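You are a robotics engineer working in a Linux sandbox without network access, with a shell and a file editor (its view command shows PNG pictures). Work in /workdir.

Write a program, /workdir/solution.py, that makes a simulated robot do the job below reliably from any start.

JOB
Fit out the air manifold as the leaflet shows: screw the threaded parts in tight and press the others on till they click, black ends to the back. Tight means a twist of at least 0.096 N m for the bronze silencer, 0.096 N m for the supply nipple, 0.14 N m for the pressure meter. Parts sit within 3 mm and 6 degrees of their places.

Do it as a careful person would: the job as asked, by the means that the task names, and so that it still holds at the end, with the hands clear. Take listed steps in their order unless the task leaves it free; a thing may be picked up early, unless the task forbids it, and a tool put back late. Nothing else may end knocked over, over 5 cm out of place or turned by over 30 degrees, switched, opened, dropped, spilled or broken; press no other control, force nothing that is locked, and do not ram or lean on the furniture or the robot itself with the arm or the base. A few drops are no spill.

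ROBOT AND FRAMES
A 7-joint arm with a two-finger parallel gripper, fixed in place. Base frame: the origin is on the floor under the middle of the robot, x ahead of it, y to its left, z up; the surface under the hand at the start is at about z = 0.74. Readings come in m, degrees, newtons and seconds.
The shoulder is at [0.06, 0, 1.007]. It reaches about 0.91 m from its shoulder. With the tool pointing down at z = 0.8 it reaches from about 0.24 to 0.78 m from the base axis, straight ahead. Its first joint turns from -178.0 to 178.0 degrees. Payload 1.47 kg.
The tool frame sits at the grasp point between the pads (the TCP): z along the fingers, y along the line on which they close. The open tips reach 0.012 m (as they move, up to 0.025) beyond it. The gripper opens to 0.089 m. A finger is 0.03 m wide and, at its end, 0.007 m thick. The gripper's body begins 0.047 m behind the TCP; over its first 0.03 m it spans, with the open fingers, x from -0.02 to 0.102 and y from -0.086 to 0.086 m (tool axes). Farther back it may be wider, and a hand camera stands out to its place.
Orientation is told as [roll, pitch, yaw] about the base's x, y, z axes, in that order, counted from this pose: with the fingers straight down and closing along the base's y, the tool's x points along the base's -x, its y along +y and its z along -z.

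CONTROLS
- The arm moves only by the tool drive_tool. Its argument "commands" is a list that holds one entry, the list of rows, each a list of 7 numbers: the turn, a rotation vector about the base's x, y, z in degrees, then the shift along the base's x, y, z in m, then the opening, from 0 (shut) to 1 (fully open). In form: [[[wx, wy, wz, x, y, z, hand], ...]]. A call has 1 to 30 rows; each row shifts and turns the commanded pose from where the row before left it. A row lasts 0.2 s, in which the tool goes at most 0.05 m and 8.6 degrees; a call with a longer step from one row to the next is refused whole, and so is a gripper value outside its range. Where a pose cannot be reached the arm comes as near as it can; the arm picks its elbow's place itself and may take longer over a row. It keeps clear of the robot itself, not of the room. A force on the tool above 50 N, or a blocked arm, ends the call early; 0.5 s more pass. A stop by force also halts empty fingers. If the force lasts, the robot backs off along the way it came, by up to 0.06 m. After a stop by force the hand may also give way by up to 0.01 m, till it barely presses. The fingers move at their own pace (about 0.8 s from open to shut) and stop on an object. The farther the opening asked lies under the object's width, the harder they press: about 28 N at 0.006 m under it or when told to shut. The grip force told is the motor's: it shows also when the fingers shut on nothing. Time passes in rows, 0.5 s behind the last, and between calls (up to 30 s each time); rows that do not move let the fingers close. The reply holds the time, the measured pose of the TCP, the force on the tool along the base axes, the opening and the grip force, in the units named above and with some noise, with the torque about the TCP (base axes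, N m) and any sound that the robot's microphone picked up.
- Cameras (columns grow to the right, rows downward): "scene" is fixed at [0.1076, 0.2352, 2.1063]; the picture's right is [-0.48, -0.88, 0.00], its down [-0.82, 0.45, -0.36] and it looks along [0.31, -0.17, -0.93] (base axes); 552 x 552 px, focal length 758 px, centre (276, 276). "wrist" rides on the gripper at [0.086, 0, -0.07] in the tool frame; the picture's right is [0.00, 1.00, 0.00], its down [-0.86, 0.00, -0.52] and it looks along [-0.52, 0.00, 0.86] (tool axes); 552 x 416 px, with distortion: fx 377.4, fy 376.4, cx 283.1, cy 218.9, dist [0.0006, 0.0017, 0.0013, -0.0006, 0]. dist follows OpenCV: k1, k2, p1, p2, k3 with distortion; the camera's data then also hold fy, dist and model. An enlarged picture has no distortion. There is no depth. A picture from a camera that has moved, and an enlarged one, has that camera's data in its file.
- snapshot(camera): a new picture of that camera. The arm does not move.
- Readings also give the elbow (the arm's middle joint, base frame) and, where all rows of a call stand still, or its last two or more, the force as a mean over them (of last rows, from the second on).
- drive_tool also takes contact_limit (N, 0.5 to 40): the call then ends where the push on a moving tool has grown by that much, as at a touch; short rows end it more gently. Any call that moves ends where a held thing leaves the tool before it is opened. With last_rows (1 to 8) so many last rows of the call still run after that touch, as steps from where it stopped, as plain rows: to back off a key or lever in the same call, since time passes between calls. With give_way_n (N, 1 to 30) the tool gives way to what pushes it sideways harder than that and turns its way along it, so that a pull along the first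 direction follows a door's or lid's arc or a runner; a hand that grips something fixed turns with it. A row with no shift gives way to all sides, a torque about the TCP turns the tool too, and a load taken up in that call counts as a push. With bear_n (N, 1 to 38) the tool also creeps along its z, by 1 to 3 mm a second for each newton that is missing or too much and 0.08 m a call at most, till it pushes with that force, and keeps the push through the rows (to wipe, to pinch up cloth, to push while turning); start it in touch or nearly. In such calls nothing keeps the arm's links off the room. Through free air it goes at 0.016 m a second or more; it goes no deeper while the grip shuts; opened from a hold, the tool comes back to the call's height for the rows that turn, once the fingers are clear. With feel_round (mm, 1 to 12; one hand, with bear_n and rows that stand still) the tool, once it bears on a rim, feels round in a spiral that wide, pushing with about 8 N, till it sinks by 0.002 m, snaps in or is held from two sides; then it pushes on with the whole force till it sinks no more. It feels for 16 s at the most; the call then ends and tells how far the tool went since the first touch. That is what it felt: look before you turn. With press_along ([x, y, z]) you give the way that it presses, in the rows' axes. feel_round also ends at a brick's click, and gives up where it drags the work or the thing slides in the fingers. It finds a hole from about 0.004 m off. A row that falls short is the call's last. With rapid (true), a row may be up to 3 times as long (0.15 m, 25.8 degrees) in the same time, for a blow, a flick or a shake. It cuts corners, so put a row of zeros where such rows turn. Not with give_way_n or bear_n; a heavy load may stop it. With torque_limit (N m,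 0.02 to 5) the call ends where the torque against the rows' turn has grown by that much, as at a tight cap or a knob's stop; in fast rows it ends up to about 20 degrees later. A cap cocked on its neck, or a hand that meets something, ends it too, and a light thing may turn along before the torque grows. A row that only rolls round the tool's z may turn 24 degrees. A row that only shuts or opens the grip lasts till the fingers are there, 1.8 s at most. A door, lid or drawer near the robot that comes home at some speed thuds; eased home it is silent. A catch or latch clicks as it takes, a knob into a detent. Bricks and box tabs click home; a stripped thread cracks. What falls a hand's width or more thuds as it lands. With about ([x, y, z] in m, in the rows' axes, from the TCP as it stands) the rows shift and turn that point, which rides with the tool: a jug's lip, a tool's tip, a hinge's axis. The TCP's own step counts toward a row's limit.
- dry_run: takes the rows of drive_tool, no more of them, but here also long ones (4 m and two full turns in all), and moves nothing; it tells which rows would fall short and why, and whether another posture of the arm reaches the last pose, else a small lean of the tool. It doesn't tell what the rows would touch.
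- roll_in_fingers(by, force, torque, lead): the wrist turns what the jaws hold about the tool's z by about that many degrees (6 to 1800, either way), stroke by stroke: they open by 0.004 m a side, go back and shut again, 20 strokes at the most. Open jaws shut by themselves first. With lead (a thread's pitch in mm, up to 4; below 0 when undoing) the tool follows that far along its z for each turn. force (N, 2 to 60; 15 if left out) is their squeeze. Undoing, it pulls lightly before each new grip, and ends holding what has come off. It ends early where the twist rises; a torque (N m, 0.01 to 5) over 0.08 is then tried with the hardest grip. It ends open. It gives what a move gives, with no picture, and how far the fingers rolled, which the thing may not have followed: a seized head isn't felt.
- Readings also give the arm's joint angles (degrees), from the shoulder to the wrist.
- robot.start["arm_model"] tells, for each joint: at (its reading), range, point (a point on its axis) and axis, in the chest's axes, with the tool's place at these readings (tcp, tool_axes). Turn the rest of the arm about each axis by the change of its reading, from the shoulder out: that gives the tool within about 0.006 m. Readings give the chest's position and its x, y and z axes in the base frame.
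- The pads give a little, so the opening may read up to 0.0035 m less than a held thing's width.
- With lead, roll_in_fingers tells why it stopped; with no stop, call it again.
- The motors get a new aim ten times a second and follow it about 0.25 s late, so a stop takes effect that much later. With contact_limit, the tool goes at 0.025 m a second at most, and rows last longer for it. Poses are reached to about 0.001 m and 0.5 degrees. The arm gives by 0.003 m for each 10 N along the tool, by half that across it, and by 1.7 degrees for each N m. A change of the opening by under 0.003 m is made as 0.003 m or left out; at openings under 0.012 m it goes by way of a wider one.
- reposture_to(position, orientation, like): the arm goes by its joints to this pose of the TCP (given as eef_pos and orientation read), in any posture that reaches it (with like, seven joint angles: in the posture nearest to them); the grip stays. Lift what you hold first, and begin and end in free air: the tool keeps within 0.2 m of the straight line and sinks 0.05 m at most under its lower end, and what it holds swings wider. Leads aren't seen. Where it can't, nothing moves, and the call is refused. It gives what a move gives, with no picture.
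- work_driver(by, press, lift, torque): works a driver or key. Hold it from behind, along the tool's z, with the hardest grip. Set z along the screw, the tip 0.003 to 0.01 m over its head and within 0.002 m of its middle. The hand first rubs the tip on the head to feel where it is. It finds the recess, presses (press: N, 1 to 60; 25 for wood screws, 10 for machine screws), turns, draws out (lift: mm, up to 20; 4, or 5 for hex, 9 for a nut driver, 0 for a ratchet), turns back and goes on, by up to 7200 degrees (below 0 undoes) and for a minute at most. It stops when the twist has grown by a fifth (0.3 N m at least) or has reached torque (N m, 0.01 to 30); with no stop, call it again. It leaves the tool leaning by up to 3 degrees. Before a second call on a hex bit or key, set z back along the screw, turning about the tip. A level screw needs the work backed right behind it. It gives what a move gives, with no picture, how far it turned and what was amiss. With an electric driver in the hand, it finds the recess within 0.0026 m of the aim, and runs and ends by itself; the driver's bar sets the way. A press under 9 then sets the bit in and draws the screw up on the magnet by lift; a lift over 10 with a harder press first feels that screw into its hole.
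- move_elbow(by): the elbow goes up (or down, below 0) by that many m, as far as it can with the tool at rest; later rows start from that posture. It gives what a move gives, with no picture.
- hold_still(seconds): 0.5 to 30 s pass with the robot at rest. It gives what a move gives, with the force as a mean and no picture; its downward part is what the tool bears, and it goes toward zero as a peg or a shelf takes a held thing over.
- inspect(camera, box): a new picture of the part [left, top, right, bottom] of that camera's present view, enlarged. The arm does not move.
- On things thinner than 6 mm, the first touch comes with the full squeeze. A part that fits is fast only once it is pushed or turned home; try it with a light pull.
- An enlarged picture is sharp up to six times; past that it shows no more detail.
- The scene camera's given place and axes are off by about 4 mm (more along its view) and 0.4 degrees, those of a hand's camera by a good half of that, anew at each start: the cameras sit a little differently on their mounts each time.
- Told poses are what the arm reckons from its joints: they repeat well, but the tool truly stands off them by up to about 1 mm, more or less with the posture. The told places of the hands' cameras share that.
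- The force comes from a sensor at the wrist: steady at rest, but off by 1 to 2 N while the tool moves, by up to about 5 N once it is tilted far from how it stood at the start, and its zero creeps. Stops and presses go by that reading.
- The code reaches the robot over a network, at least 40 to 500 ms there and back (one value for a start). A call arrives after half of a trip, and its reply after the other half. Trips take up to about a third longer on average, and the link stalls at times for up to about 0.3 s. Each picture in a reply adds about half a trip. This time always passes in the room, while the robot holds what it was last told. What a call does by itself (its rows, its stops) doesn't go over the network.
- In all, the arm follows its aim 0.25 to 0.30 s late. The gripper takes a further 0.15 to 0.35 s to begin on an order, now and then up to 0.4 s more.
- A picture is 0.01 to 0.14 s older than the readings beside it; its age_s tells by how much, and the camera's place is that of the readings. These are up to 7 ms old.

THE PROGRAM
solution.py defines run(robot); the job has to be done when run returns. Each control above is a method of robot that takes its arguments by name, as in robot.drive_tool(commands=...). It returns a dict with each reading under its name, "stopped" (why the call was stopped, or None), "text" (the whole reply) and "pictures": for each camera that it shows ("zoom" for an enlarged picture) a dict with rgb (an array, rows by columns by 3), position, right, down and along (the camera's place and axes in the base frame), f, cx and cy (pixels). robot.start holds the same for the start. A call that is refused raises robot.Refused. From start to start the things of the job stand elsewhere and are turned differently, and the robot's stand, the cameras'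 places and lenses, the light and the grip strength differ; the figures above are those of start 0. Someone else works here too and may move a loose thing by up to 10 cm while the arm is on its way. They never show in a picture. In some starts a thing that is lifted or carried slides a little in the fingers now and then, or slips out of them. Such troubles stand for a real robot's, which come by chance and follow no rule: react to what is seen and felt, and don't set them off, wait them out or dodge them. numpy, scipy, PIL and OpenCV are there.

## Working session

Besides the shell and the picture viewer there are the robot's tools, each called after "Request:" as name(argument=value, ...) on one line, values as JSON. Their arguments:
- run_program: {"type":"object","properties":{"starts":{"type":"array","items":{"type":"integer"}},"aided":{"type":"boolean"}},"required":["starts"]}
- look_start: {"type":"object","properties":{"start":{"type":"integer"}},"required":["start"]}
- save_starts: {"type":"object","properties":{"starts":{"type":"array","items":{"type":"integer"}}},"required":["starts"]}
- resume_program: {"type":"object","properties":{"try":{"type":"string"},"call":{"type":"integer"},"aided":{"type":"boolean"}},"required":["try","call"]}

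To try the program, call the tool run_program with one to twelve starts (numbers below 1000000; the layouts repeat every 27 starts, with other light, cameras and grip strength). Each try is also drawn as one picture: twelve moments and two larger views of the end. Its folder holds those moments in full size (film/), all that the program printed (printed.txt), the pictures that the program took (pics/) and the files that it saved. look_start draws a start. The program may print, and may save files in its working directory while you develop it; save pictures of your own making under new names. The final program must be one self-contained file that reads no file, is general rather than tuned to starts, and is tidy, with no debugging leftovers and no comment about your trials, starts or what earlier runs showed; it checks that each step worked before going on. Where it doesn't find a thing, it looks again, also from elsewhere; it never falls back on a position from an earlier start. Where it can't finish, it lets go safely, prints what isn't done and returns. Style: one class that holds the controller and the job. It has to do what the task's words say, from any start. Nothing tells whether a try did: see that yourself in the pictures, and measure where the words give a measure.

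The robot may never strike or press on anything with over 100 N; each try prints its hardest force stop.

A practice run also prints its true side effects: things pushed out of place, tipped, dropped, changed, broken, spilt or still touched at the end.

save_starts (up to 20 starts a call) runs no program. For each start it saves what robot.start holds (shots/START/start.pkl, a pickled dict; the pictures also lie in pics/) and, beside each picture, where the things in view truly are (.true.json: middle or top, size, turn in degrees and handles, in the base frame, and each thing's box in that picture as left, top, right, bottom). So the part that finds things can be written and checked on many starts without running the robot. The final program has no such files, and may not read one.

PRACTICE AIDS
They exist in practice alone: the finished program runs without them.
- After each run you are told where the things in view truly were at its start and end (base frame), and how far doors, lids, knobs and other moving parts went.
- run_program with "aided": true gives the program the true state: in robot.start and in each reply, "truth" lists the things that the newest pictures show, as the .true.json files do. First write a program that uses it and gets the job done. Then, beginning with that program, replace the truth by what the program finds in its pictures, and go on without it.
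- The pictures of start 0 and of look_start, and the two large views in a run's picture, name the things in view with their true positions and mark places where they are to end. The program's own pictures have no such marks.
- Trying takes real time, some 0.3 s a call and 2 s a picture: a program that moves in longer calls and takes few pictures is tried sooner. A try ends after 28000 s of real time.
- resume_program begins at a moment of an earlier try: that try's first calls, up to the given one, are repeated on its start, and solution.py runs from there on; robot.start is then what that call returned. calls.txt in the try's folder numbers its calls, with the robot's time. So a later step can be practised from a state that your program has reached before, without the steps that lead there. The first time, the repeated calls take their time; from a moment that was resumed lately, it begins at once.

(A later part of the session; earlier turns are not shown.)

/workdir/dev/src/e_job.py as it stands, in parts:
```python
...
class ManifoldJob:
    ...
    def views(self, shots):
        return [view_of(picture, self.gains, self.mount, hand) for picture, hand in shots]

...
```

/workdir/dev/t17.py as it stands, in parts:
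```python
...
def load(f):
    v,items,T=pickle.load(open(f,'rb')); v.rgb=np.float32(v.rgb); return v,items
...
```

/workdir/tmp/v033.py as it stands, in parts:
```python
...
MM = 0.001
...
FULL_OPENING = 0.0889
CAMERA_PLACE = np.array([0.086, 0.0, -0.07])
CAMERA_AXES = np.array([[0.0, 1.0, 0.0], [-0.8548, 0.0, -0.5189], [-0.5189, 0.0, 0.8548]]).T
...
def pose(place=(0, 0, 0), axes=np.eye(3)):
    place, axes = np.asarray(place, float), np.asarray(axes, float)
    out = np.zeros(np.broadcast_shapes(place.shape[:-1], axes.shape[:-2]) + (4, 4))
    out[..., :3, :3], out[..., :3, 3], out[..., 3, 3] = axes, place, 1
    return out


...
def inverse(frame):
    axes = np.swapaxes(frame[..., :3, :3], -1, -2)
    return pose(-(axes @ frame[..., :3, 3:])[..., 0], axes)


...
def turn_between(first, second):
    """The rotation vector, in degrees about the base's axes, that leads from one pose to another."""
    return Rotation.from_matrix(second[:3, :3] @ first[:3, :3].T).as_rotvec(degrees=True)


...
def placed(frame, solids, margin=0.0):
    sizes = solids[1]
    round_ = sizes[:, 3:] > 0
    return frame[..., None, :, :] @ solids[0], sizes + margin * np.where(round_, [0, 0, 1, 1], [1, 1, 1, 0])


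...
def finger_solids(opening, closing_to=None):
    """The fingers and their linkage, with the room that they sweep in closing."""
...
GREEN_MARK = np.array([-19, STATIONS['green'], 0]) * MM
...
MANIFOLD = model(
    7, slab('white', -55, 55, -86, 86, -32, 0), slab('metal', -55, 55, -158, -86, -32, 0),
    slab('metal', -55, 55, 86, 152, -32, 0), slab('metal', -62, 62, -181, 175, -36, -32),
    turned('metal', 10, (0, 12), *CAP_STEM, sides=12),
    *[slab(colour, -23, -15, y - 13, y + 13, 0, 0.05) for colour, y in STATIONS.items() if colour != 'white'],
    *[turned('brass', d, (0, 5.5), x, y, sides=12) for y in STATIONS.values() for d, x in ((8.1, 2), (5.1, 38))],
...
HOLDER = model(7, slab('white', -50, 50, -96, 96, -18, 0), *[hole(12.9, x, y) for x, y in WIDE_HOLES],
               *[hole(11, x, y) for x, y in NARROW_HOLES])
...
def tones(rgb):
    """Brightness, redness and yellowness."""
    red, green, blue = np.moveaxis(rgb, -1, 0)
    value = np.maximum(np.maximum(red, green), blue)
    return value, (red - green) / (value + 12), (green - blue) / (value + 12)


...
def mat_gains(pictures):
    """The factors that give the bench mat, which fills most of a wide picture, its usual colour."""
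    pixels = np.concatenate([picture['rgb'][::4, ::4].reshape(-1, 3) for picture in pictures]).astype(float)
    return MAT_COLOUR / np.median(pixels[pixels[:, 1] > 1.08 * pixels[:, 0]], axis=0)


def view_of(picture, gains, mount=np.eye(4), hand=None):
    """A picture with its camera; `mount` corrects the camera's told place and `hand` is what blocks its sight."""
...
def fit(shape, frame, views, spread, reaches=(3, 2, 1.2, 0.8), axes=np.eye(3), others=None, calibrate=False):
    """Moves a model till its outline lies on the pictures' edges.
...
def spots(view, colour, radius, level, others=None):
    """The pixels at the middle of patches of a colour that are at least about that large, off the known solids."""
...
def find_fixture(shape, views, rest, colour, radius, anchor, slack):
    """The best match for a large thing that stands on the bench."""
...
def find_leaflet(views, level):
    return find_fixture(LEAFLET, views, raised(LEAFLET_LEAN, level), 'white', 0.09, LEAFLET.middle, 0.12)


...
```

Request:
run_program(starts=[95,96,97,98,99,100,101,102,103,104,105,106], aided=false)

```text
start 95: the program ran to its end; ended at 2267 s after 1281 calls; force stops 0; side effects: none; picture: runs/033_start95/film.png
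truly, at the start (base frame, m): red solenoid valve middle [0.498, 0.207, 0.752], turned -180.0 degrees; green solenoid valve middle [0.469, 0.129, 0.752], turned 98.0 degrees; blue solenoid valve middle [0.628, 0.423, 0.752], turned -108.0 degrees; blanking plate middle [0.486, 0.307, 0.749], turned -126.0 degrees; hose fitting middle [0.741, -0.207, 0.748], turned -129.0 degrees; hose fitting middle [0.687, 0.025, 0.749], turned 48.0 degrees; hose fitting middle [0.478, -0.269, 0.748], turned 103.0 degrees; port stopper middle [0.746, 0.021, 0.748], turned 116.0 degrees; bronze silencer middle [0.715, -0.042, 0.749], turned 117.0 degrees; bronze silencer middle [0.736, -0.13, 0.749], turned -57.0 degrees; supply nipple middle [0.6, -0.388, 0.75], turned 55.0 degrees; pressure meter middle [0.417, 0.044, 0.759], turned -78.0 degrees; regulator cap middle [0.427, 0.399, 0.752], turned -168.0 degrees
truly, at the end (base frame, m): red solenoid valve middle [0.635, 0.163, 0.801], turned -90.0 degrees; green solenoid valve middle [0.635, 0.121, 0.801], turned -90.0 degrees; blue solenoid valve middle [0.635, 0.079, 0.801], turned -90.0 degrees; blanking plate middle [0.635, 0.037, 0.785], turned -90.0 degrees; hose fitting middle [0.577, 0.163, 0.782], turned -50.0 degrees; hose fitting middle [0.577, 0.121, 0.782], turned -72.0 degrees; hose fitting middle [0.577, 0.079, 0.782], turned 49.0 degrees; port stopper middle [0.577, 0.037, 0.78], turned 164.0 degrees; bronze silencer middle [0.652, -0.01, 0.79], turned -106.0 degrees; bronze silencer middle [0.578, -0.01, 0.79], turned -148.0 degrees; supply nipple middle [0.615, -0.041, 0.789], turned -121.0 degrees; pressure meter middle [0.585, 0.222, 0.786], turned -16.0 degrees; regulator cap middle [0.648, 0.22, 0.788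], turned 177.0 degrees; valve block leaflet middle [0.9, 0.092, 0.873], turned -85.0 degrees
silencer: the silencer slipped out of the fingers; trying again
blue: the blue slipped out of the fingers; trying again
fitting: the fitting does not touch down where it should; trying again
stopper: the stopper slipped out of the fingers; trying again
stopper: the stopper is not where it was; trying again
all parts are fitted

start 96: the program ran to its end; ended at 2109 s after 1080 calls; force stops 0; side effects: none; picture: runs/033_start96/film.png
truly, at the start (base frame, m): red solenoid valve middle [0.62, 0.393, 0.752], turned 85.0 degrees; green solenoid valve middle [0.639, 0.535, 0.752], turned 160.0 degrees; blue solenoid valve middle [0.49, 0.538, 0.752], turned -14.0 degrees; blanking plate middle [0.438, 0.322, 0.749], turned -79.0 degrees; hose fitting middle [0.721, 0.245, 0.748], turned 161.0 degrees; hose fitting middle [0.422, -0.065, 0.748], turned 83.0 degrees; hose fitting middle [0.792, -0.087, 0.748], turned -96.0 degrees; port stopper middle [0.509, -0.004, 0.748], turned 145.0 degrees; bronze silencer middle [0.804, -0.256, 0.749], turned 119.0 degrees; bronze silencer middle [0.433, 0.018, 0.749], turned 35.0 degrees; supply nipple middle [0.721, 0.065, 0.75], turned 123.0 degrees; pressure meter middle [0.559, -0.332, 0.759], turned -111.0 degrees; regulator cap middle [0.534, 0.314, 0.752], turned -91.0 degrees
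truly, at the end (base frame, m): red solenoid valve middle [0.635, 0.213, 0.801], turned -90.0 degrees; green solenoid valve middle [0.635, 0.171, 0.801], turned -90.0 degrees; blue solenoid valve middle [0.635, 0.129, 0.801], turned -90.0 degrees; blanking plate middle [0.635, 0.087, 0.785], turned -90.0 degrees; hose fitting middle [0.577, 0.213, 0.782], turned 42.0 degrees; hose fitting middle [0.577, 0.171, 0.782], turned 87.0 degrees; hose fitting middle [0.577, 0.129, 0.782], turned -28.0 degrees; port stopper middle [0.577, 0.087, 0.78], turned -45.0 degrees; bronze silencer middle [0.652, 0.04, 0.79], turned -61.0 degrees; bronze silencer middle [0.578, 0.04, 0.79], turned -71.0 degrees; supply nipple middle [0.615, 0.009, 0.789], turned 60.0 degrees; pressure meter middle [0.585, 0.272, 0.786], turned -59.0 degrees; regulator cap middle [0.648, 0.27, 0.788], turned -99.0 degrees; valve block leaflet middle [0.889, 0.158, 0.873], turned -91.0 degrees
nipple: the nipple is not where it was; trying again
all parts are fitted

start 97: the program ran to its end; ended at 2024 s after 1021 calls; force stops 0; side effects: none; picture: runs/033_start97/film.png
truly, at the start (base frame, m): red solenoid valve middle [0.591, 0.347, 0.752], turned 56.0 degrees; green solenoid valve middle [0.832, 0.281, 0.752], turned -81.0 degrees; blue solenoid valve middle [0.684, 0.254, 0.752], turned -57.0 degrees; blanking plate middle [0.541, -0.078, 0.749], turned -141.0 degrees; hose fitting middle [0.772, -0.305, 0.748], turned 153.0 degrees; hose fitting middle [0.561, -0.227, 0.748], turned 76.0 degrees; hose fitting middle [0.492, -0.259, 0.748], turned -46.0 degrees; port stopper middle [0.755, -0.154, 0.748], turned 34.0 degrees; bronze silencer middle [0.462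, -0.121, 0.749], turned -29.0 degrees; bronze silencer middle [0.542, -0.162, 0.749], turned -122.0 degrees; supply nipple middle [0.686, -0.199, 0.749], turned -108.0 degrees; pressure meter middle [0.727, -0.365, 0.759], turned -123.0 degrees; regulator cap middle [0.525, 0.13, 0.752], turned 171.0 degrees
truly, at the end (base frame, m): red solenoid valve middle [0.685, 0.063, 0.801], turned -90.0 degrees; green solenoid valve middle [0.685, 0.021, 0.801], turned -90.0 degrees; blue solenoid valve middle [0.685, -0.021, 0.801], turned -90.0 degrees; blanking plate middle [0.685, -0.063, 0.785], turned -90.0 degrees; hose fitting middle [0.627, -0.021, 0.782], turned -47.0 degrees; hose fitting middle [0.627, 0.063, 0.782], turned -59.0 degrees; hose fitting middle [0.627, 0.021, 0.782], turned 140.0 degrees; port stopper middle [0.627, -0.063, 0.78], turned -22.0 degrees; bronze silencer middle [0.628, -0.11, 0.79], turned -120.0 degrees; bronze silencer middle [0.702, -0.11, 0.79], turned -105.0 degrees; supply nipple middle [0.665, -0.141, 0.789], turned -150.0 degrees; pressure meter middle [0.635, 0.122, 0.786], turned -54.0 degrees; regulator cap middle [0.698, 0.12, 0.788], turned 157.0 degrees; valve block leaflet middle [0.954, -0.038, 0.873], turned -89.0 degrees
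fitting: the fitting is not where it was; trying again
all parts are fitted

start 98: the program ran to its end; ended at 1905 s after 1110 calls; force stops 0; side effects: none; picture: runs/033_start98/film.png
truly, at the start (base frame, m): red solenoid valve middle [0.683, 0.204, 0.752], turned -108.0 degrees; green solenoid valve middle [0.795, 0.241, 0.752], turned -50.0 degrees; blue solenoid valve middle [0.565, 0.415, 0.752], turned -113.0 degrees; blanking plate middle [0.508, 0.247, 0.749], turned 37.0 degrees; hose fitting middle [0.457, 0.066, 0.748], turned -77.0 degrees; hose fitting middle [0.714, -0.336, 0.748], turned 106.0 degrees; hose fitting middle [0.441, -0.438, 0.748], turned -36.0 degrees; port stopper middle [0.433, -0.34, 0.748], turned 170.0 degrees; bronze silencer middle [0.578, -0.447, 0.749], turned 173.0 degrees; bronze silencer middle [0.706, 0.004, 0.749], turned 80.0 degrees; supply nipple middle [0.442, -0.199, 0.75], turned -45.0 degrees; pressure meter middle [0.364, -0.283, 0.759], turned 131.0 degrees; regulator cap middle [0.388, 0.292, 0.752], turned 47.0 degrees
truly, at the end (base frame, m): red solenoid valve middle [0.585, 0.063, 0.801], turned -90.0 degrees; green solenoid valve middle [0.585, 0.021, 0.801], turned -90.0 degrees; blue solenoid valve middle [0.585, -0.021, 0.801], turned -90.0 degrees; blanking plate middle [0.585, -0.063, 0.785], turned -90.0 degrees; hose fitting middle [0.527, -0.021, 0.782], turned -45.0 degrees; hose fitting middle [0.527, 0.021, 0.782], turned -56.0 degrees; hose fitting middle [0.527, 0.063, 0.782], turned 61.0 degrees; port stopper middle [0.527, -0.063, 0.78], turned -42.0 degrees; bronze silencer middle [0.602, -0.11, 0.79], turned -90.0 degrees; bronze silencer middle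 [0.528, -0.11, 0.79], turned -45.0 degrees; supply nipple middle [0.565, -0.141, 0.789], turned 74.0 degrees; pressure meter middle [0.535, 0.122, 0.786], turned -168.0 degrees; regulator cap middle [0.598, 0.12, 0.788], turned 21.0 degrees; valve block leaflet middle [0.84, -0.08, 0.873], turned -89.0 degrees
silencer: the silencer slipped out of the fingers; trying again
silencer: the silencer slipped out of the fingers; trying again
green: the green did not go home; trying again
stopper: the stopper slipped out of the fingers; trying again
all parts are fitted

start 99: the program ran to its end; ended at 1626 s after 886 calls; force stops 0; side effects: none; picture: runs/033_start99/film.png
truly, at the start (base frame, m): red solenoid valve middle [0.667, 0.169, 0.752], turned 155.0 degrees; green solenoid valve middle [0.423, 0.181, 0.752], turned 91.0 degrees; blue solenoid valve middle [0.442, 0.359, 0.752], turned 88.0 degrees; blanking plate middle [0.605, 0.427, 0.749], turned -149.0 degrees; hose fitting middle [0.459, -0.119, 0.748], turned 14.0 degrees; hose fitting middle [0.436, -0.194, 0.748], turned 89.0 degrees; hose fitting middle [0.371, -0.273, 0.748], turned 1.0 degrees; port stopper middle [0.686, -0.337, 0.748], turned -59.0 degrees; bronze silencer middle [0.705, -0.259, 0.749], turned 99.0 degrees; bronze silencer middle [0.676, -0.128, 0.749], turned -114.0 degrees; supply nipple middle [0.518, -0.107, 0.75], turned -99.0 degrees; pressure meter middle [0.675, -0.02, 0.759], turned -101.0 degrees; regulator cap middle [0.606, 0.329, 0.752], turned -75.0 degrees
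truly, at the end (base frame, m): red solenoid valve middle [0.585, 0.163, 0.801], turned -90.0 degrees; green solenoid valve middle [0.585, 0.121, 0.801], turned -90.0 degrees; blue solenoid valve middle [0.585, 0.079, 0.801], turned -91.0 degrees; blanking plate middle [0.585, 0.037, 0.785], turned -90.0 degrees; hose fitting middle [0.527, 0.163, 0.782], turned -19.0 degrees; hose fitting middle [0.527, 0.079, 0.782], turned 11.0 degrees; hose fitting middle [0.527, 0.121, 0.782], turned 5.0 degrees; port stopper middle [0.527, 0.037, 0.78], turned -26.0 degrees; bronze silencer middle [0.528, -0.01, 0.79], turned 60.0 degrees; bronze silencer middle [0.602, -0.01, 0.79], turned 60.0 degrees; supply nipple middle [0.565, -0.041, 0.789], turned -121.0 degrees; pressure meter middle [0.535, 0.222, 0.786], turned -85.0 degrees; regulator cap middle [0.598, 0.22, 0.788], turned -74.0 degrees; valve block leaflet middle [0.839, 0.107, 0.873], turned -84.0 degrees
all parts are fitted

start 100: the program ran to its end; ended at 2419 s after 1331 calls; force stops 0; side effects: none; picture: runs/033_start100/film.png
truly, at the start (base frame, m): red solenoid valve middle [0.592, 0.486, 0.752], turned -34.0 degrees; green solenoid valve middle [0.377, 0.127, 0.752], turned -105.0 degrees; blue solenoid valve middle [0.678, 0.39, 0.752], turned -176.0 degrees; blanking plate middle [0.455, 0.214, 0.749], turned -94.0 degrees; hose fitting middle [0.359, -0.095, 0.748], turned 57.0 degrees; hose fitting middle [0.682, -0.415, 0.748], turned -72.0 degrees; hose fitting middle [0.68, -0.233, 0.748], turned 97.0 degrees; port stopper middle [0.48, -0.332, 0.748], turned 102.0 degrees; bronze silencer middle [0.742, -0.2, 0.749], turned -63.0 degrees; bronze silencer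 middle [0.446, 0.066, 0.749], turned 120.0 degrees; supply nipple middle [0.658, -0.3, 0.75], turned -8.0 degrees; pressure meter middle [0.392, -0.238, 0.759], turned -163.0 degrees; regulator cap middle [0.446, 0.283, 0.752], turned -29.0 degrees
truly, at the end (base frame, m): red solenoid valve middle [0.585, 0.163, 0.801], turned -90.0 degrees; green solenoid valve middle [0.585, 0.121, 0.801], turned -90.0 degrees; blue solenoid valve middle [0.585, 0.079, 0.801], turned -90.0 degrees; blanking plate middle [0.585, 0.037, 0.785], turned -90.0 degrees; hose fitting middle [0.527, 0.079, 0.782], turned 27.0 degrees; hose fitting middle [0.527, 0.121, 0.782], turned -11.0 degrees; hose fitting middle [0.527, 0.163, 0.782], turned -72.0 degrees; port stopper middle [0.527, 0.037, 0.78], turned -155.0 degrees; bronze silencer middle [0.602, -0.01, 0.79], turned -103.0 degrees; bronze silencer middle [0.528, -0.01, 0.79], turned -148.0 degrees; supply nipple middle [0.565, -0.041, 0.789], turned -105.0 degrees; pressure meter middle [0.535, 0.222, 0.786], turned -93.0 degrees; regulator cap middle [0.598, 0.22, 0.788], turned -53.0 degrees; valve block leaflet middle [0.816, 0.08, 0.873], turned -93.0 degrees
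nipple: the nipple slipped out of the fingers; trying again
red: something lies in the way; trying again
red: the red slipped out of the fingers; trying again
green: the green slipped out of the fingers; trying again
green: the hand met something on its way down; trying again
fitting: the fitting slipped out of the fingers; trying again
stopper: the stopper slipped out of the fingers; trying again
all parts are fitted

start 101: the program ran to its end; ended at 1848 s after 916 calls; force stops 0; side effects: none; picture: runs/033_start101/film.png
truly, at the start (base frame, m): red solenoid valve middle [0.609, 0.362, 0.752], turned -80.0 degrees; green solenoid valve middle [0.516, 0.227, 0.752], turned -142.0 degrees; blue solenoid valve middle [0.644, 0.249, 0.752], turned 138.0 degrees; blanking plate middle [0.504, 0.054, 0.749], turned 168.0 degrees; hose fitting middle [0.62, -0.437, 0.748], turned 38.0 degrees; hose fitting middle [0.543, -0.071, 0.748], turned -48.0 degrees; hose fitting middle [0.692, -0.249, 0.763], turned -44.0 degrees; port stopper middle [0.498, -0.109, 0.748], turned -91.0 degrees; bronze silencer middle [0.703, -0.479, 0.749], turned -179.0 degrees; bronze silencer middle [0.766, -0.087, 0.749], turned 164.0 degrees; supply nipple middle [0.57, -0.361, 0.75], turned 137.0 degrees; pressure meter middle [0.742, -0.26, 0.759], turned -107.0 degrees; regulator cap middle [0.796, 0.358, 0.752], turned 144.0 degrees
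truly, at the end (base frame, m): red solenoid valve middle [0.685, 0.063, 0.801], turned -90.0 degrees; green solenoid valve middle [0.685, 0.021, 0.801], turned -90.0 degrees; blue solenoid valve middle [0.685, -0.021, 0.801], turned -90.0 degrees; blanking plate middle [0.685, -0.063, 0.785], turned -90.0 degrees; hose fitting middle [0.627, -0.021, 0.782], turned -57.0 degrees; hose fitting middle [0.627, 0.021, 0.782], turned -122.0 degrees; hose fitting middle [0.627, 0.063, 0.782], turned -58.0 degrees; port stopper middle [0.627, -0.063, 0.78], turned -72.0 degrees; bronze silencer middle [0.702, -0.11, 0.79], turned -105.0 degrees; bronze silencer middle [0.628, -0.11, 0.79], turned 153.0 degrees; supply nipple middle [0.665, -0.141, 0.789], turned -149.0 degrees; pressure meter middle [0.635, 0.122, 0.786], turned -119.0 degrees; regulator cap middle [0.698, 0.12, 0.788], turned 41.0 degrees; valve block leaflet middle [0.948, 0.03, 0.873], turned -100.0 degrees
all parts are fitted

start 102: the program ran to its end; ended at 1749 s after 1044 calls; force stops 0; side effects: none; picture: runs/033_start102/film.png
truly, at the start (base frame, m): red solenoid valve middle [0.549, 0.358, 0.752], turned -55.0 degrees; green solenoid valve middle [0.66, 0.293, 0.752], turned -120.0 degrees; blue solenoid valve middle [0.553, 0.258, 0.752], turned -4.0 degrees; blanking plate middle [0.411, 0.095, 0.749], turned -36.0 degrees; hose fitting middle [0.523, -0.082, 0.748], turned 75.0 degrees; hose fitting middle [0.791, -0.163, 0.748], turned -107.0 degrees; hose fitting middle [0.519, -0.164, 0.748], turned -8.0 degrees; port stopper middle [0.736, -0.189, 0.748], turned 18.0 degrees; bronze silencer middle [0.75, 0.156, 0.749], turned -76.0 degrees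; bronze silencer middle [0.6, -0.431, 0.749], turned -162.0 degrees; supply nipple middle [0.447, -0.12, 0.75], turned 16.0 degrees; pressure meter middle [0.744, 0.023, 0.759], turned 84.0 degrees; regulator cap middle [0.788, 0.371, 0.752], turned 167.0 degrees
truly, at the end (base frame, m): red solenoid valve middle [0.635, 0.113, 0.801], turned -90.0 degrees; green solenoid valve middle [0.635, 0.071, 0.801], turned -90.0 degrees; blue solenoid valve middle [0.635, 0.029, 0.801], turned -90.0 degrees; blanking plate middle [0.635, -0.013, 0.785], turned -90.0 degrees; hose fitting middle [0.577, 0.071, 0.782], turned 61.0 degrees; hose fitting middle [0.577, 0.029, 0.782], turned 56.0 degrees; hose fitting middle [0.577, 0.113, 0.782], turned 26.0 degrees; port stopper middle [0.577, -0.013, 0.78], turned 30.0 degrees; bronze silencer middle [0.578, -0.06, 0.79], turned -151.0 degrees; bronze silencer middle [0.652, -0.06, 0.79], turned -106.0 degrees; supply nipple middle [0.615, -0.091, 0.789], turned -104.0 degrees; pressure meter middle [0.585, 0.172, 0.786], turned 122.0 degrees; regulator cap middle [0.648, 0.17, 0.788], turned 67.0 degrees; valve block leaflet middle [0.901, 0.098, 0.873], turned -93.0 degrees
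meter: the meter slipped out of the fingers; trying again
all parts are fitted

start 103: the program ran to its end; ended at 2078 s after 1234 calls; force stops 0; side effects: none; picture: runs/033_start103/film.png
truly, at the start (base frame, m): red solenoid valve middle [0.383, 0.279, 0.752], turned 165.0 degrees; green solenoid valve middle [0.671, 0.128, 0.752], turned 26.0 degrees; blue solenoid valve middle [0.584, 0.288, 0.752], turned -16.0 degrees; blanking plate middle [0.481, 0.39, 0.749], turned 147.0 degrees; hose fitting middle [0.376, -0.485, 0.748], turned 60.0 degrees; hose fitting middle [0.465, -0.341, 0.748], turned -28.0 degrees; hose fitting middle [0.352, -0.283, 0.748], turned 86.0 degrees; port stopper middle [0.772, -0.313, 0.748], turned 106.0 degrees; bronze silencer middle [0.389, -0.067, 0.749], turned 27.0 degrees; bronze silencer middle [0.671, -0.156, 0.749], turned -114.0 degrees; supply nipple middle [0.756, -0.265, 0.75], turned 25.0 degrees; pressure meter middle [0.766, -0.484, 0.759], turned 38.0 degrees; regulator cap middle [0.419, 0.196, 0.752], turned -127.0 degrees
truly, at the end (base frame, m): red solenoid valve middle [0.585, 0.013, 0.801], turned -90.0 degrees; green solenoid valve middle [0.585, -0.029, 0.801], turned -91.0 degrees; blue solenoid valve middle [0.585, -0.071, 0.801], turned -90.0 degrees; blanking plate middle [0.585, -0.113, 0.785], turned -90.0 degrees; hose fitting middle [0.527, -0.071, 0.782], turned 154.0 degrees; hose fitting middle [0.527, 0.013, 0.782], turned -78.0 degrees; hose fitting middle [0.527, -0.029, 0.782], turned 76.0 degrees; port stopper middle [0.527, -0.113, 0.78], turned -135.0 degrees; bronze silencer middle [0.602, -0.16, 0.79], turned 134.0 degrees; bronze silencer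 middle [0.528, -0.16, 0.79], turned 59.0 degrees; supply nipple middle [0.565, -0.191, 0.789], turned -15.0 degrees; pressure meter middle [0.535, 0.072, 0.786], turned 29.0 degrees; regulator cap middle [0.598, 0.07, 0.788], turned -171.0 degrees; valve block leaflet middle [0.83, -0.003, 0.873], turned -85.0 degrees
silencer: the silencer slipped out of the fingers; trying again
blue: the blue slipped out of the fingers; trying again
blue: the blue slipped out of the fingers; trying again
blue: the blue slipped out of the fingers; trying again
fitting: the fitting slipped out of the fingers; trying again
fitting: the fitting slipped out of the fingers; trying again
all parts are fitted

start 104: the program ran to its end; ended at 2731 s after 1298 calls; force stops 0; side effects: none; picture: runs/033_start104/film.png
truly, at the start (base frame, m): red solenoid valve middle [0.599, 0.363, 0.752], turned -106.0 degrees; green solenoid valve middle [0.591, 0.572, 0.752], turned -73.0 degrees; blue solenoid valve middle [0.438, 0.335, 0.752], turned 115.0 degrees; blanking plate middle [0.665, -0.039, 0.749], turned -68.0 degrees; hose fitting middle [0.642, 0.191, 0.749], turned 65.0 degrees; hose fitting middle [0.71, -0.119, 0.748], turned -70.0 degrees; hose fitting middle [0.673, -0.206, 0.748], turned 116.0 degrees; port stopper middle [0.496, -0.202, 0.748], turned 151.0 degrees; bronze silencer middle [0.467, 0.115, 0.749], turned 32.0 degrees; bronze silencer middle [0.438, 0.021, 0.749], turned 17.0 degrees; supply nipple middle [0.448, -0.085, 0.75], turned 64.0 degrees; pressure meter middle [0.801, -0.237, 0.759], turned -131.0 degrees; regulator cap middle [0.428, 0.241, 0.752], turned 176.0 degrees
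truly, at the end (base frame, m): red solenoid valve middle [0.585, 0.163, 0.801], turned -90.0 degrees; green solenoid valve middle [0.585, 0.121, 0.801], turned -90.0 degrees; blue solenoid valve middle [0.585, 0.079, 0.801], turned -90.0 degrees; blanking plate middle [0.585, 0.037, 0.785], turned -90.0 degrees; hose fitting middle [0.527, 0.079, 0.782], turned -42.0 degrees; hose fitting middle [0.527, 0.121, 0.782], turned -57.0 degrees; hose fitting middle [0.527, 0.163, 0.782], turned 4.0 degrees; port stopper middle [0.527, 0.037, 0.78], turned 63.0 degrees; bronze silencer middle [0.602, -0.01, 0.79], turned -90.0 degrees; bronze silencer middle [0.528, -0.01, 0.79], turned -93.0 degrees; supply nipple middle [0.565, -0.041, 0.789], turned -119.0 degrees; pressure meter middle [0.535, 0.222, 0.786], turned -165.0 degrees; regulator cap middle [0.598, 0.22, 0.788], turned 171.0 degrees; valve block leaflet middle [0.849, 0.143, 0.873], turned -89.0 degrees
fitting: the fitting is not where it was; trying again
fitting: the fitting slipped out of the fingers; trying again
fitting: the fitting slipped out of the fingers; trying again
all parts are fitted

start 105: the program ran to its end; ended at 1781 s after 1041 calls; force stops 0; side effects: none; picture: runs/033_start105/film.png
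truly, at the start (base frame, m): red solenoid valve middle [0.475, 0.135, 0.752], turned 161.0 degrees; green solenoid valve middle [0.644, 0.548, 0.752], turned 70.0 degrees; blue solenoid valve middle [0.695, 0.262, 0.752], turned -146.0 degrees; blanking plate middle [0.632, 0.421, 0.749], turned -107.0 degrees; hose fitting middle [0.469, -0.076, 0.748], turned -76.0 degrees; hose fitting middle [0.69, -0.122, 0.748], turned 123.0 degrees; hose fitting middle [0.488, -0.371, 0.748], turned 43.0 degrees; port stopper middle [0.529, 0.045, 0.748], turned -158.0 degrees; bronze silencer middle [0.713, -0.078, 0.749], turned -173.0 degrees; bronze silencer middle [0.835, -0.262, 0.749], turned -49.0 degrees; supply nipple middle [0.488, -0.144, 0.75], turned 46.0 degrees; pressure meter middle [0.601, -0.137, 0.759], turned -112.0 degrees; regulator cap middle [0.45, 0.305, 0.752], turned 164.0 degrees; valve block leaflet middle [0.871, 0.097, 0.873], turned -93.0 degrees
truly, at the end (base frame, m): red solenoid valve middle [0.635, 0.113, 0.801], turned -90.0 degrees; green solenoid valve middle [0.635, 0.071, 0.801], turned -90.0 degrees; blue solenoid valve middle [0.635, 0.029, 0.801], turned -90.0 degrees; blanking plate middle [0.635, -0.013, 0.785], turned -90.0 degrees; hose fitting middle [0.577, 0.113, 0.782], turned -58.0 degrees; hose fitting middle [0.577, 0.029, 0.782], turned -64.0 degrees; hose fitting middle [0.577, 0.071, 0.782], turned 29.0 degrees; port stopper middle [0.577, -0.013, 0.78], turned -52.0 degrees; bronze silencer middle [0.652, -0.06, 0.79], turned -105.0 degrees; bronze silencer middle [0.578, -0.06, 0.79], turned -89.0 degrees; supply nipple middle [0.615, -0.091, 0.789], turned -104.0 degrees; pressure meter middle [0.585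, 0.172, 0.786], turned -80.0 degrees; regulator cap middle [0.648, 0.17, 0.788], turned 141.0 degrees; valve block leaflet middle [0.871, 0.097, 0.873], turned -93.0 degrees
all parts are fitted

start 106: the program ran to its end; ended at 110 s after 86 calls; force stops 0; side effects: none; picture: runs/033_start106/film.png
truly, at the start (base frame, m): red solenoid valve middle [0.555, 0.365, 0.752], turned 42.0 degrees; green solenoid valve middle [0.348, 0.291, 0.752], turned -147.0 degrees; blue solenoid valve middle [0.656, 0.373, 0.752], turned 26.0 degrees; blanking plate middle [0.341, 0.134, 0.749], turned 7.0 degrees; hose fitting middle [0.541, -0.072, 0.753], turned 15.0 degrees; hose fitting middle [0.471, 0.024, 0.748], turned 101.0 degrees; hose fitting middle [0.504, -0.22, 0.748], turned 78.0 degrees; port stopper middle [0.607, -0.099, 0.748], turned 35.0 degrees; bronze silencer middle [0.679, 0.099, 0.749], turned 2.0 degrees; bronze silencer middle [0.379, -0.092, 0.749], turned -149.0 degrees; supply nipple middle [0.442, -0.15, 0.75], turned -61.0 degrees; pressure meter middle [0.693, -0.328, 0.759], turned -126.0 degrees; regulator cap middle [0.69, 0.245, 0.752], turned 112.0 degrees
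truly, at the end (base frame, m): blue solenoid valve middle [0.656, 0.373, 0.752], turned 26.0 degrees; hose fitting middle [0.541, -0.072, 0.753], turned 15.0 degrees; hose fitting middle [0.471, 0.024, 0.748], turned 101.0 degrees; hose fitting middle [0.504, -0.22, 0.748], turned 78.0 degrees; port stopper middle [0.607, -0.099, 0.748], turned 35.0 degrees; bronze silencer middle [0.679, 0.099, 0.749], turned 2.0 degrees; bronze silencer middle [0.379, -0.092, 0.749], turned -149.0 degrees; supply nipple middle [0.442, -0.15, 0.75], turned -61.0 degrees; pressure meter middle [0.693, -0.328, 0.759], turned -126.0 degrees; regulator cap middle [0.69, 0.245, 0.752], turned 112.0 degrees; valve block leaflet middle [0.855, 0.094, 0.873], turned -97.0 degrees
giving up: the manifold, the holder and the leaflet were not all found
not fitted: meter, silencer, silencer, nipple, cap, red, green, blue, blank, fitting, fitting, fitting, stopper
```

```bash
cd /workdir; ls runs/033_start106 runs/033_start106/pics | head -30; cat runs/033_start106/pics/$(ls runs/033_start106/pics | grep json | sed -n 3p); python3 - <<'E'
import glob,cv2,numpy as np
fs=sorted(glob.glob('/workdir/runs/033_start106/pics/*.png')); print(len(fs))
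ims=[cv2.resize(cv2.imread(f),(400,300)) for f in fs[:16]]
ims+=[np.zeros_like(ims[0])]*(16-len(ims))
cv2.imwrite('/workdir/tmp/a.png',np.vstack([np.hstack(ims[i:i+4]) for i in range(0,16,4)]))
E
```

```text
runs/033_start106:
calls.txt
film
film.png
pics
printed.txt
solution.py

runs/033_start106/pics:
000_scene.json
000_scene.png
000_wrist.json
000_wrist.png
005_wrist.json
005_wrist.png
008_wrist.json
008_wrist.png
012_wrist.json
012_wrist.png
016_wrist.json
016_wrist.png
019_wrist.json
019_wrist.png
023_wrist.json
023_wrist.png
028_wrist.json
028_wrist.png
032_wrist.json
032_wrist.png
035_wrist.json
{"position": [0.4481, -0.1493, 1.1042], "right": [1.0, 0.0034, 0.0011], "down": [0.0021, -0.8097, 0.5868], "along": [0.0029, -0.5869, -0.8097], "f": 377.4, "cx": 283.1, "cy": 218.9, "fy": 376.4, "dist": [0.0006, 0.0017, 0.0013, -0.0006, 0], "model": "radial", "age_s": 0.112}29
```

View /workdir/tmp/a.png

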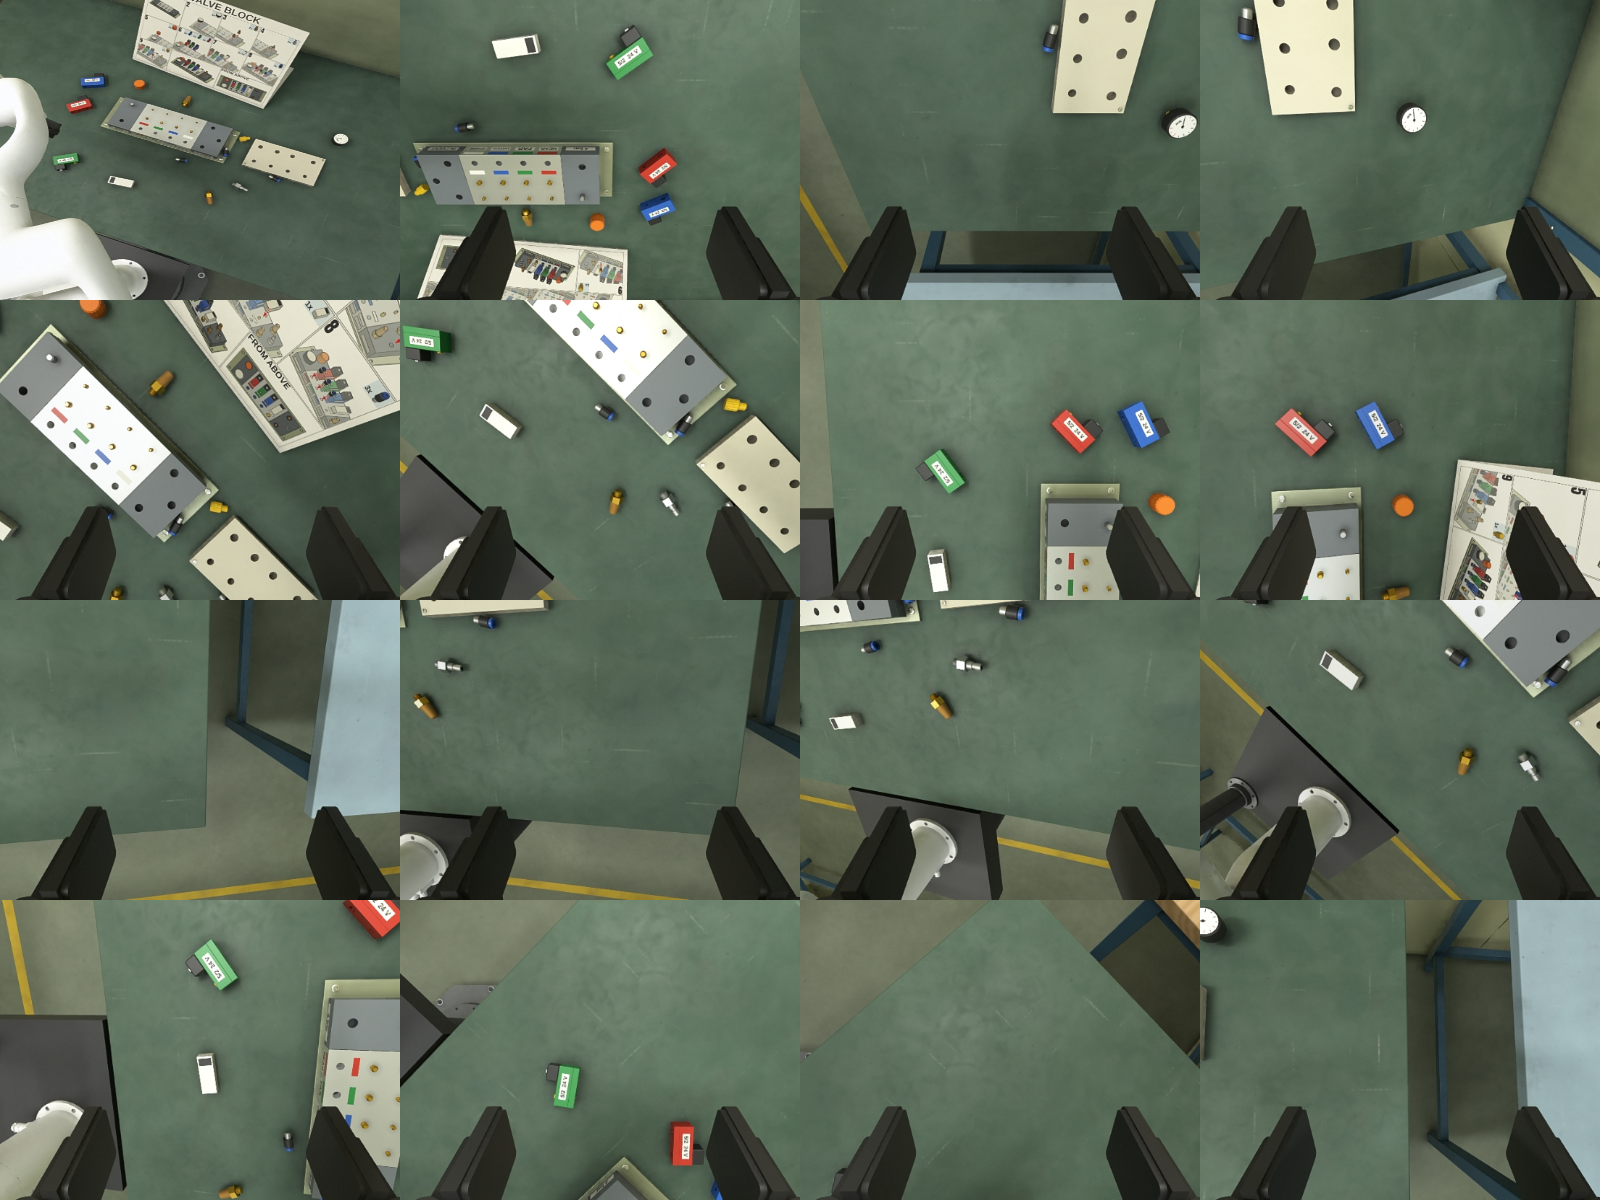

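Request:
save_starts(starts=[106])

```text
shots/106: start.pkl, pics/000_scene.true.json, pics/000_wrist.true.json
```

```bash
cd /workdir/dev; cat > t18.py <<'E'
# offline: the overview's finders on a run's own pictures
import sys,glob,json,time; sys.path.insert(0,'/workdir/dev/src')
from e_job import *
def pic(f):
    p=json.load(open(f[:-4]+'.json')); p['rgb']=cv2.imread(f)[...,::-1].copy(); return p
def shots_in(d,n):
    out=[]
    for f in sorted(glob.glob(d+'/pics/*_wrist.png'),key=lambda f:int(f.split('/')[-1].split('_')[0]))[1:1+n]:
        p=pic(f); cam=view_of(p,np.ones(3)).frame; tool=cam@inverse(pose(CAMERA_PLACE,CAMERA_AXES))
        out.append((p,placed(tool,finger_solids(FULL_OPENING),2.5*MM)))
    return out
if __name__=='__main__':
    d=sys.argv[1]; level=.74
    sc=pic(d+'/pics/000_scene.png'); sc=view_of(sc,mat_gains([sc])); l=find_leaflet([sc],level); print('leaflet',l and l.share)
    for n in (6,27):
        shots=shots_in(d,n); g=mat_gains([p for p,_ in shots]); views=[view_of(p,g,np.eye(4),h) for p,h in shots]
        m=find_fixture(MANIFOLD, views, pose((level + 0.036) * Z), 'green', 4 * MM, GREEN_MARK, 0.01)
        h=find_fixture(HOLDER, views, pose((level + 0.018) * Z), 'white', 35 * MM, np.zeros(3), 0.06)
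        print(n,g,[x and (round(x.share,2),x.frame[:3,3].round(3)) for x in (m,h)])
    for i,v in enumerate(views[:6]):
        print(i,'green',spots(v,'green',4*MM,.776)[:6].round().tolist(),'white',spots(v,'white',35*MM,.758)[:6].round().tolist())
    print(views[0].rgb[70,400],tones(views[0].rgb[70,400]),views[3].rgb[200,400],tones(views[3].rgb[200,400]))
E
python3 t18.py /workdir/runs/033_start106
```

```text
leaflet 0.9874846392425395
6 [0.82352941 0.81553398 0.88235294] [(np.float64(0.69), array([0.563, 0.096, 0.766])), (np.float64(0.46), array([ 0.566, -0.227,  0.752]))]
27 [0.78651685 0.78504673 0.84269663] [(np.float64(0.62), array([0.565, 0.097, 0.769])), (np.float64(0.49), array([ 0.563, -0.226,  0.751]))]
0 green [] white [[413.0, 67.0]]
1 green [] white [[144.0, 81.0]]
2 green [[361.0, 127.0]] white [[411.0, 71.0], [163.0, 202.0], [333.0, 372.0]]
3 green [[57.0, 57.0], [13.0, 43.0], [25.0, 43.0], [257.0, 28.0]] white [[339.0, 83.0], [481.0, 224.0]]
4 green [[216.0, 244.0], [199.0, 221.0], [372.0, 399.0], [189.0, 246.0]] white [[372.0, 372.0], [19.0, 176.0]]
5 green [[382.0, 388.0], [145.0, 413.0]] white [[386.0, 281.0], [190.0, 373.0], [517.0, 281.0]]
[173.77505 170.87233 156.7494 ] (np.float32(173.77505), np.float32(0.015624946), np.float32(0.07602164)) [66.98784 79.43579 71.92298] (np.float32(79.43579), np.float32(-0.13613872), np.float32(0.08216487))
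```

```bash
cd /workdir; grep -h -E " first | fixtures " runs/02[489]_start*/out.txt runs/03[012]_start*/out.txt | awk '/first/{f=f" "$3" "$4} /fixtures/{print f, "|", $3,$4,$5, $(NF-2),$(NF-1),$NF; f=""}' | sort -k2 -n | head -24; cd dev; cat > t19.py <<'E'
from t18 import *
d='/workdir/runs/033_start106'; level=.74
shots=shots_in(d,6); g=mat_gains([p for p,_ in shots]); V=lambda m:[view_of(p,g,m,h) for p,h in shots]
views=V(np.eye(4))
m=find_fixture(MANIFOLD, views, pose((level + 0.036) * Z), 'green', 4 * MM, GREEN_MARK, 0.01)
for sp,re in (((3, 3, 3, 0.2, 0.2, 1), (3, 2, 1.2, 0.8, 0.8)),((9,9,9,.3,.3,3),(9,6,4,3,2,1.2))):
    c=fit(MANIFOLD,m.frame,views,sp,re,calibrate=True)
    print(c.share,c.frame[:3,3].round(4),c.mount[:3,3]/MM,turn_between(np.eye(4),c.mount))
    h=find_fixture(HOLDER, V(c.mount), pose((level + 0.018) * Z), 'white', 35 * MM, np.zeros(3), 0.06)
    print('  holder',h.share,h.frame[:3,3].round(4))
E
python3 t19.py
```

```text
 ['the tool 0.76 0.97 | 0.88 0.99 0.9 [0.88, -1.78, 0.34]
 ['the tool 0.96 0.88 | 0.94 0.91 0.86 [1.91, 0.55, 0.87]
 ['the tool ['the tool ['the tool ['the tool ['the tool ['the tool ['the tool ['the tool ['the tool ['the tool 0.92 0.88 | 0.95 0.87 0.54 [0.94, 0.18, -0.54]
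 ['the tool ['the tool ['the tool ['the tool ['the tool ['the tool ['the tool ['the tool ['the tool ['the tool ['the tool 0.79 0.99 | 0.9 0.99 0.73 [-0.89, -0.37, 2.94]
 ['the tool ['the tool ['the tool ['the tool ['the tool ['the tool ['the tool ['the tool ['the tool ['the tool ['the tool 0.8 0.73 | 0.95 0.88 0.59 [-0.55, 1.56, 4.14]
 ['the tool ['the tool ['the tool ['the tool ['the tool ['the tool ['the tool ['the tool ['the tool ['the tool ['the tool 0.89 0.81 | 0.93 0.89 0.63 [0.28, 1.76, 2.97]
 ['the tool ['the tool ['the tool ['the tool ['the tool ['the tool ['the tool ['the tool ['the tool ['the tool ['the tool 0.91 0.76 | 0.94 0.91 0.54 [0.7, -3.0, -0.46]
 ['the tool ['the tool ['the tool ['the tool ['the tool ['the tool ['the tool ['the tool ['the tool ['the tool ['the tool 0.92 0.73 | 0.9 0.83 0.74 [0.26, -0.39, -0.82]
 ['the tool ['the tool ['the tool ['the tool ['the tool ['the tool ['the tool ['the tool ['the tool ['the tool ['the tool ['the tool 0.79 0.68 | 0.9 0.89 0.54 [-1.64, -1.89, -2.23]
 ['the tool ['the tool ['the tool ['the tool ['the tool ['the tool ['the tool ['the tool ['the tool ['the tool ['the tool ['the tool 0.79 0.75 | 0.89 0.9 0.53 [-2.14, -1.04, -2.62]
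 ['the tool ['the tool ['the tool ['the tool ['the tool ['the tool ['the tool ['the tool ['the tool ['the tool ['the tool ['the tool 0.81 0.85 | 0.93 0.97 0.83 [1.57, 4.01, -2.47]
 ['the tool ['the tool ['the tool ['the tool ['the tool ['the tool ['the tool ['the tool ['the tool ['the tool ['the tool ['the tool 0.82 0.62 | 0.88 0.86 0.84 [-0.13, -3.18, -1.67]
 ['the tool ['the tool ['the tool ['the tool ['the tool ['the tool ['the tool ['the tool ['the tool ['the tool ['the tool ['the tool 0.84 0.81 | 0.93 0.86 0.66 [-1.38, -0.08, 0.66]
 ['the tool ['the tool ['the tool ['the tool ['the tool ['the tool ['the tool ['the tool ['the tool ['the tool ['the tool ['the tool 0.89 0.84 | 0.95 0.94 0.58 [0.01, 0.65, 1.56]
 ['the tool ['the tool ['the tool ['the tool ['the tool ['the tool ['the tool ['the tool ['the tool ['the tool ['the tool ['the tool 0.95 0.89 | 0.93 0.89 0.8 [-0.99, -1.04, 1.83]
 ['the tool ['the tool ['the tool ['the tool ['the tool ['the tool ['the tool ['the tool ['the tool ['the tool ['the tool ['the tool ['the tool 0.78 0.95 | 0.92 0.98 0.81 [-0.19, -1.26, 0.29]
 ['the tool ['the tool ['the tool ['the tool ['the tool ['the tool ['the tool ['the tool ['the tool ['the tool ['the tool ['the tool ['the tool 0.81 0.88 | 0.88 0.94 0.92 [-0.02, -0.75, -2.67]
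 ['the tool ['the tool ['the tool ['the tool ['the tool ['the tool ['the tool ['the tool ['the tool ['the tool ['the tool ['the tool ['the tool 0.84 0.9 | 0.86 0.92 0.76 [-0.53, -0.79, 3.57]
 ['the tool ['the tool ['the tool ['the tool ['the tool ['the tool ['the tool ['the tool ['the tool ['the tool ['the tool ['the tool ['the tool 0.85 0.92 | 0.92 0.95 0.74 [-0.57, -0.36, -0.93]
 ['the tool ['the tool ['the tool ['the tool ['the tool ['the tool ['the tool ['the tool ['the tool ['the tool ['the tool ['the tool ['the tool 0.86 0.79 | 0.94 0.91 0.88 [-0.76, 0.09, -2.36]
 ['the tool ['the tool ['the tool ['the tool ['the tool ['the tool ['the tool ['the tool ['the tool ['the tool ['the tool ['the tool ['the tool 0.87 0.9 | 0.94 0.92 0.91 [0.47, 0.7, 1.47]
 ['the tool ['the tool ['the tool ['the tool ['the tool ['the tool ['the tool ['the tool ['the tool ['the tool ['the tool ['the tool ['the tool 0.89 0.81 | 0.92 0.92 0.71 [-2.12, 0.01, 1.82]
 ['the tool ['the tool ['the tool ['the tool ['the tool ['the tool ['the tool ['the tool ['the tool ['the tool ['the tool ['the tool ['the tool ['the tool 0.77 0.77 | 0.85 0.85 0.65 [-0.89, -1.12, 1.61]
 ['the tool ['the tool ['the tool ['the tool ['the tool ['the tool ['the tool ['the tool ['the tool ['the tool ['the tool ['the tool ['the tool ['the tool 0.77 0.98 | 0.88 0.99 0.9 [0.38, -1.55, 0.21]
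0.8436059974315983 [0.5639 0.1009 0.7721] [-3.22578463 -3.1641632  -5.16804107] [ 0.03068647  0.00782941 -0.05520251]
  holder 0.8296658377788393 [ 0.564  -0.2225  0.7539]
0.8385291353381693 [0.5638 0.1009 0.7735] [-3.35018573 -3.1216035  -6.18916843] [ 0.00300825 -0.00269837 -0.07348221]
  holder 0.8313029337998243 [ 0.5638 -0.2222  0.7551]
```

```bash
cd /workdir; for f in runs/02[489]_start*/out.txt runs/03[012]_start*/out.txt; do grep -E "^ *[0-9.]+ (first|fixtures) " $f | awk '$2=="first"{f=f" "$3" "$4} $2=="fixtures"{print f, "|", $3,$4,$5, "z",$8,$11, $(NF-2),$(NF-1),$NF}'; done > tmp/firsts.txt; wc -l tmp/firsts.txt; sort -k2 -n tmp/firsts.txt | head -8; echo; sort -k1 -n tmp/firsts.txt | head -4; echo; awk '{print $8}' tmp/firsts.txt | tr -d '],' | sort -n | sed -n '1,3p;$p' | tr '\n' ' '; python3 - <<'E'
import json
for t in json.load(open('/workdir/shots/106/pics/000_scene.true.json')): print(str(t)[:150])
E
```

```text
66 tmp/firsts.txt
 0.82 0.62 | 0.88 0.86 0.84 z 775.48] 757.77] [-0.13, -3.18, -1.67]
 0.79 0.67 | 0.93 0.91 0.97 z 776.13] 758.08] [-2.32, -0.56, 3.57]
 0.79 0.68 | 0.9 0.89 0.54 z 776.36] 758.25] [-1.64, -1.89, -2.23]
 0.88 0.72 | 0.94 0.86 0.94 z 776.32] 758.53] [0.15, -3.88, -0.38]
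 0.78 0.73 | 0.9 0.89 0.6 z 776.7] 759.2] [1.11, 1.87, 2.2]
 0.8 0.73 | 0.95 0.88 0.59 z 776.71] 758.61] [-0.55, 1.56, 4.14]
 0.91 0.73 | 0.94 0.9 0.55 z 777.38] 759.52] [2.17, -1.17, 1.94]
 0.92 0.73 | 0.9 0.83 0.74 z 777.11] 759.2] [0.26, -0.39, -0.82]

 0.74 0.87 | 0.84 0.94 0.61 z 777.2] 759.25] [-0.77, 0.67, 3.23]
 0.76 0.76 | 0.93 0.86 0.84 z 777.36] 759.33] [-2.03, -1.18, 1.79]
 0.76 0.97 | 0.88 0.99 0.9 z 776.06] 758.33] [0.88, -1.78, 0.34]
 0.77 0.75 | 0.91 0.89 0.6 z 776.63] 759.05] [1.2, 2.01, 2.32]

774.91 775.25 775.3 777.83 time_s
things
```

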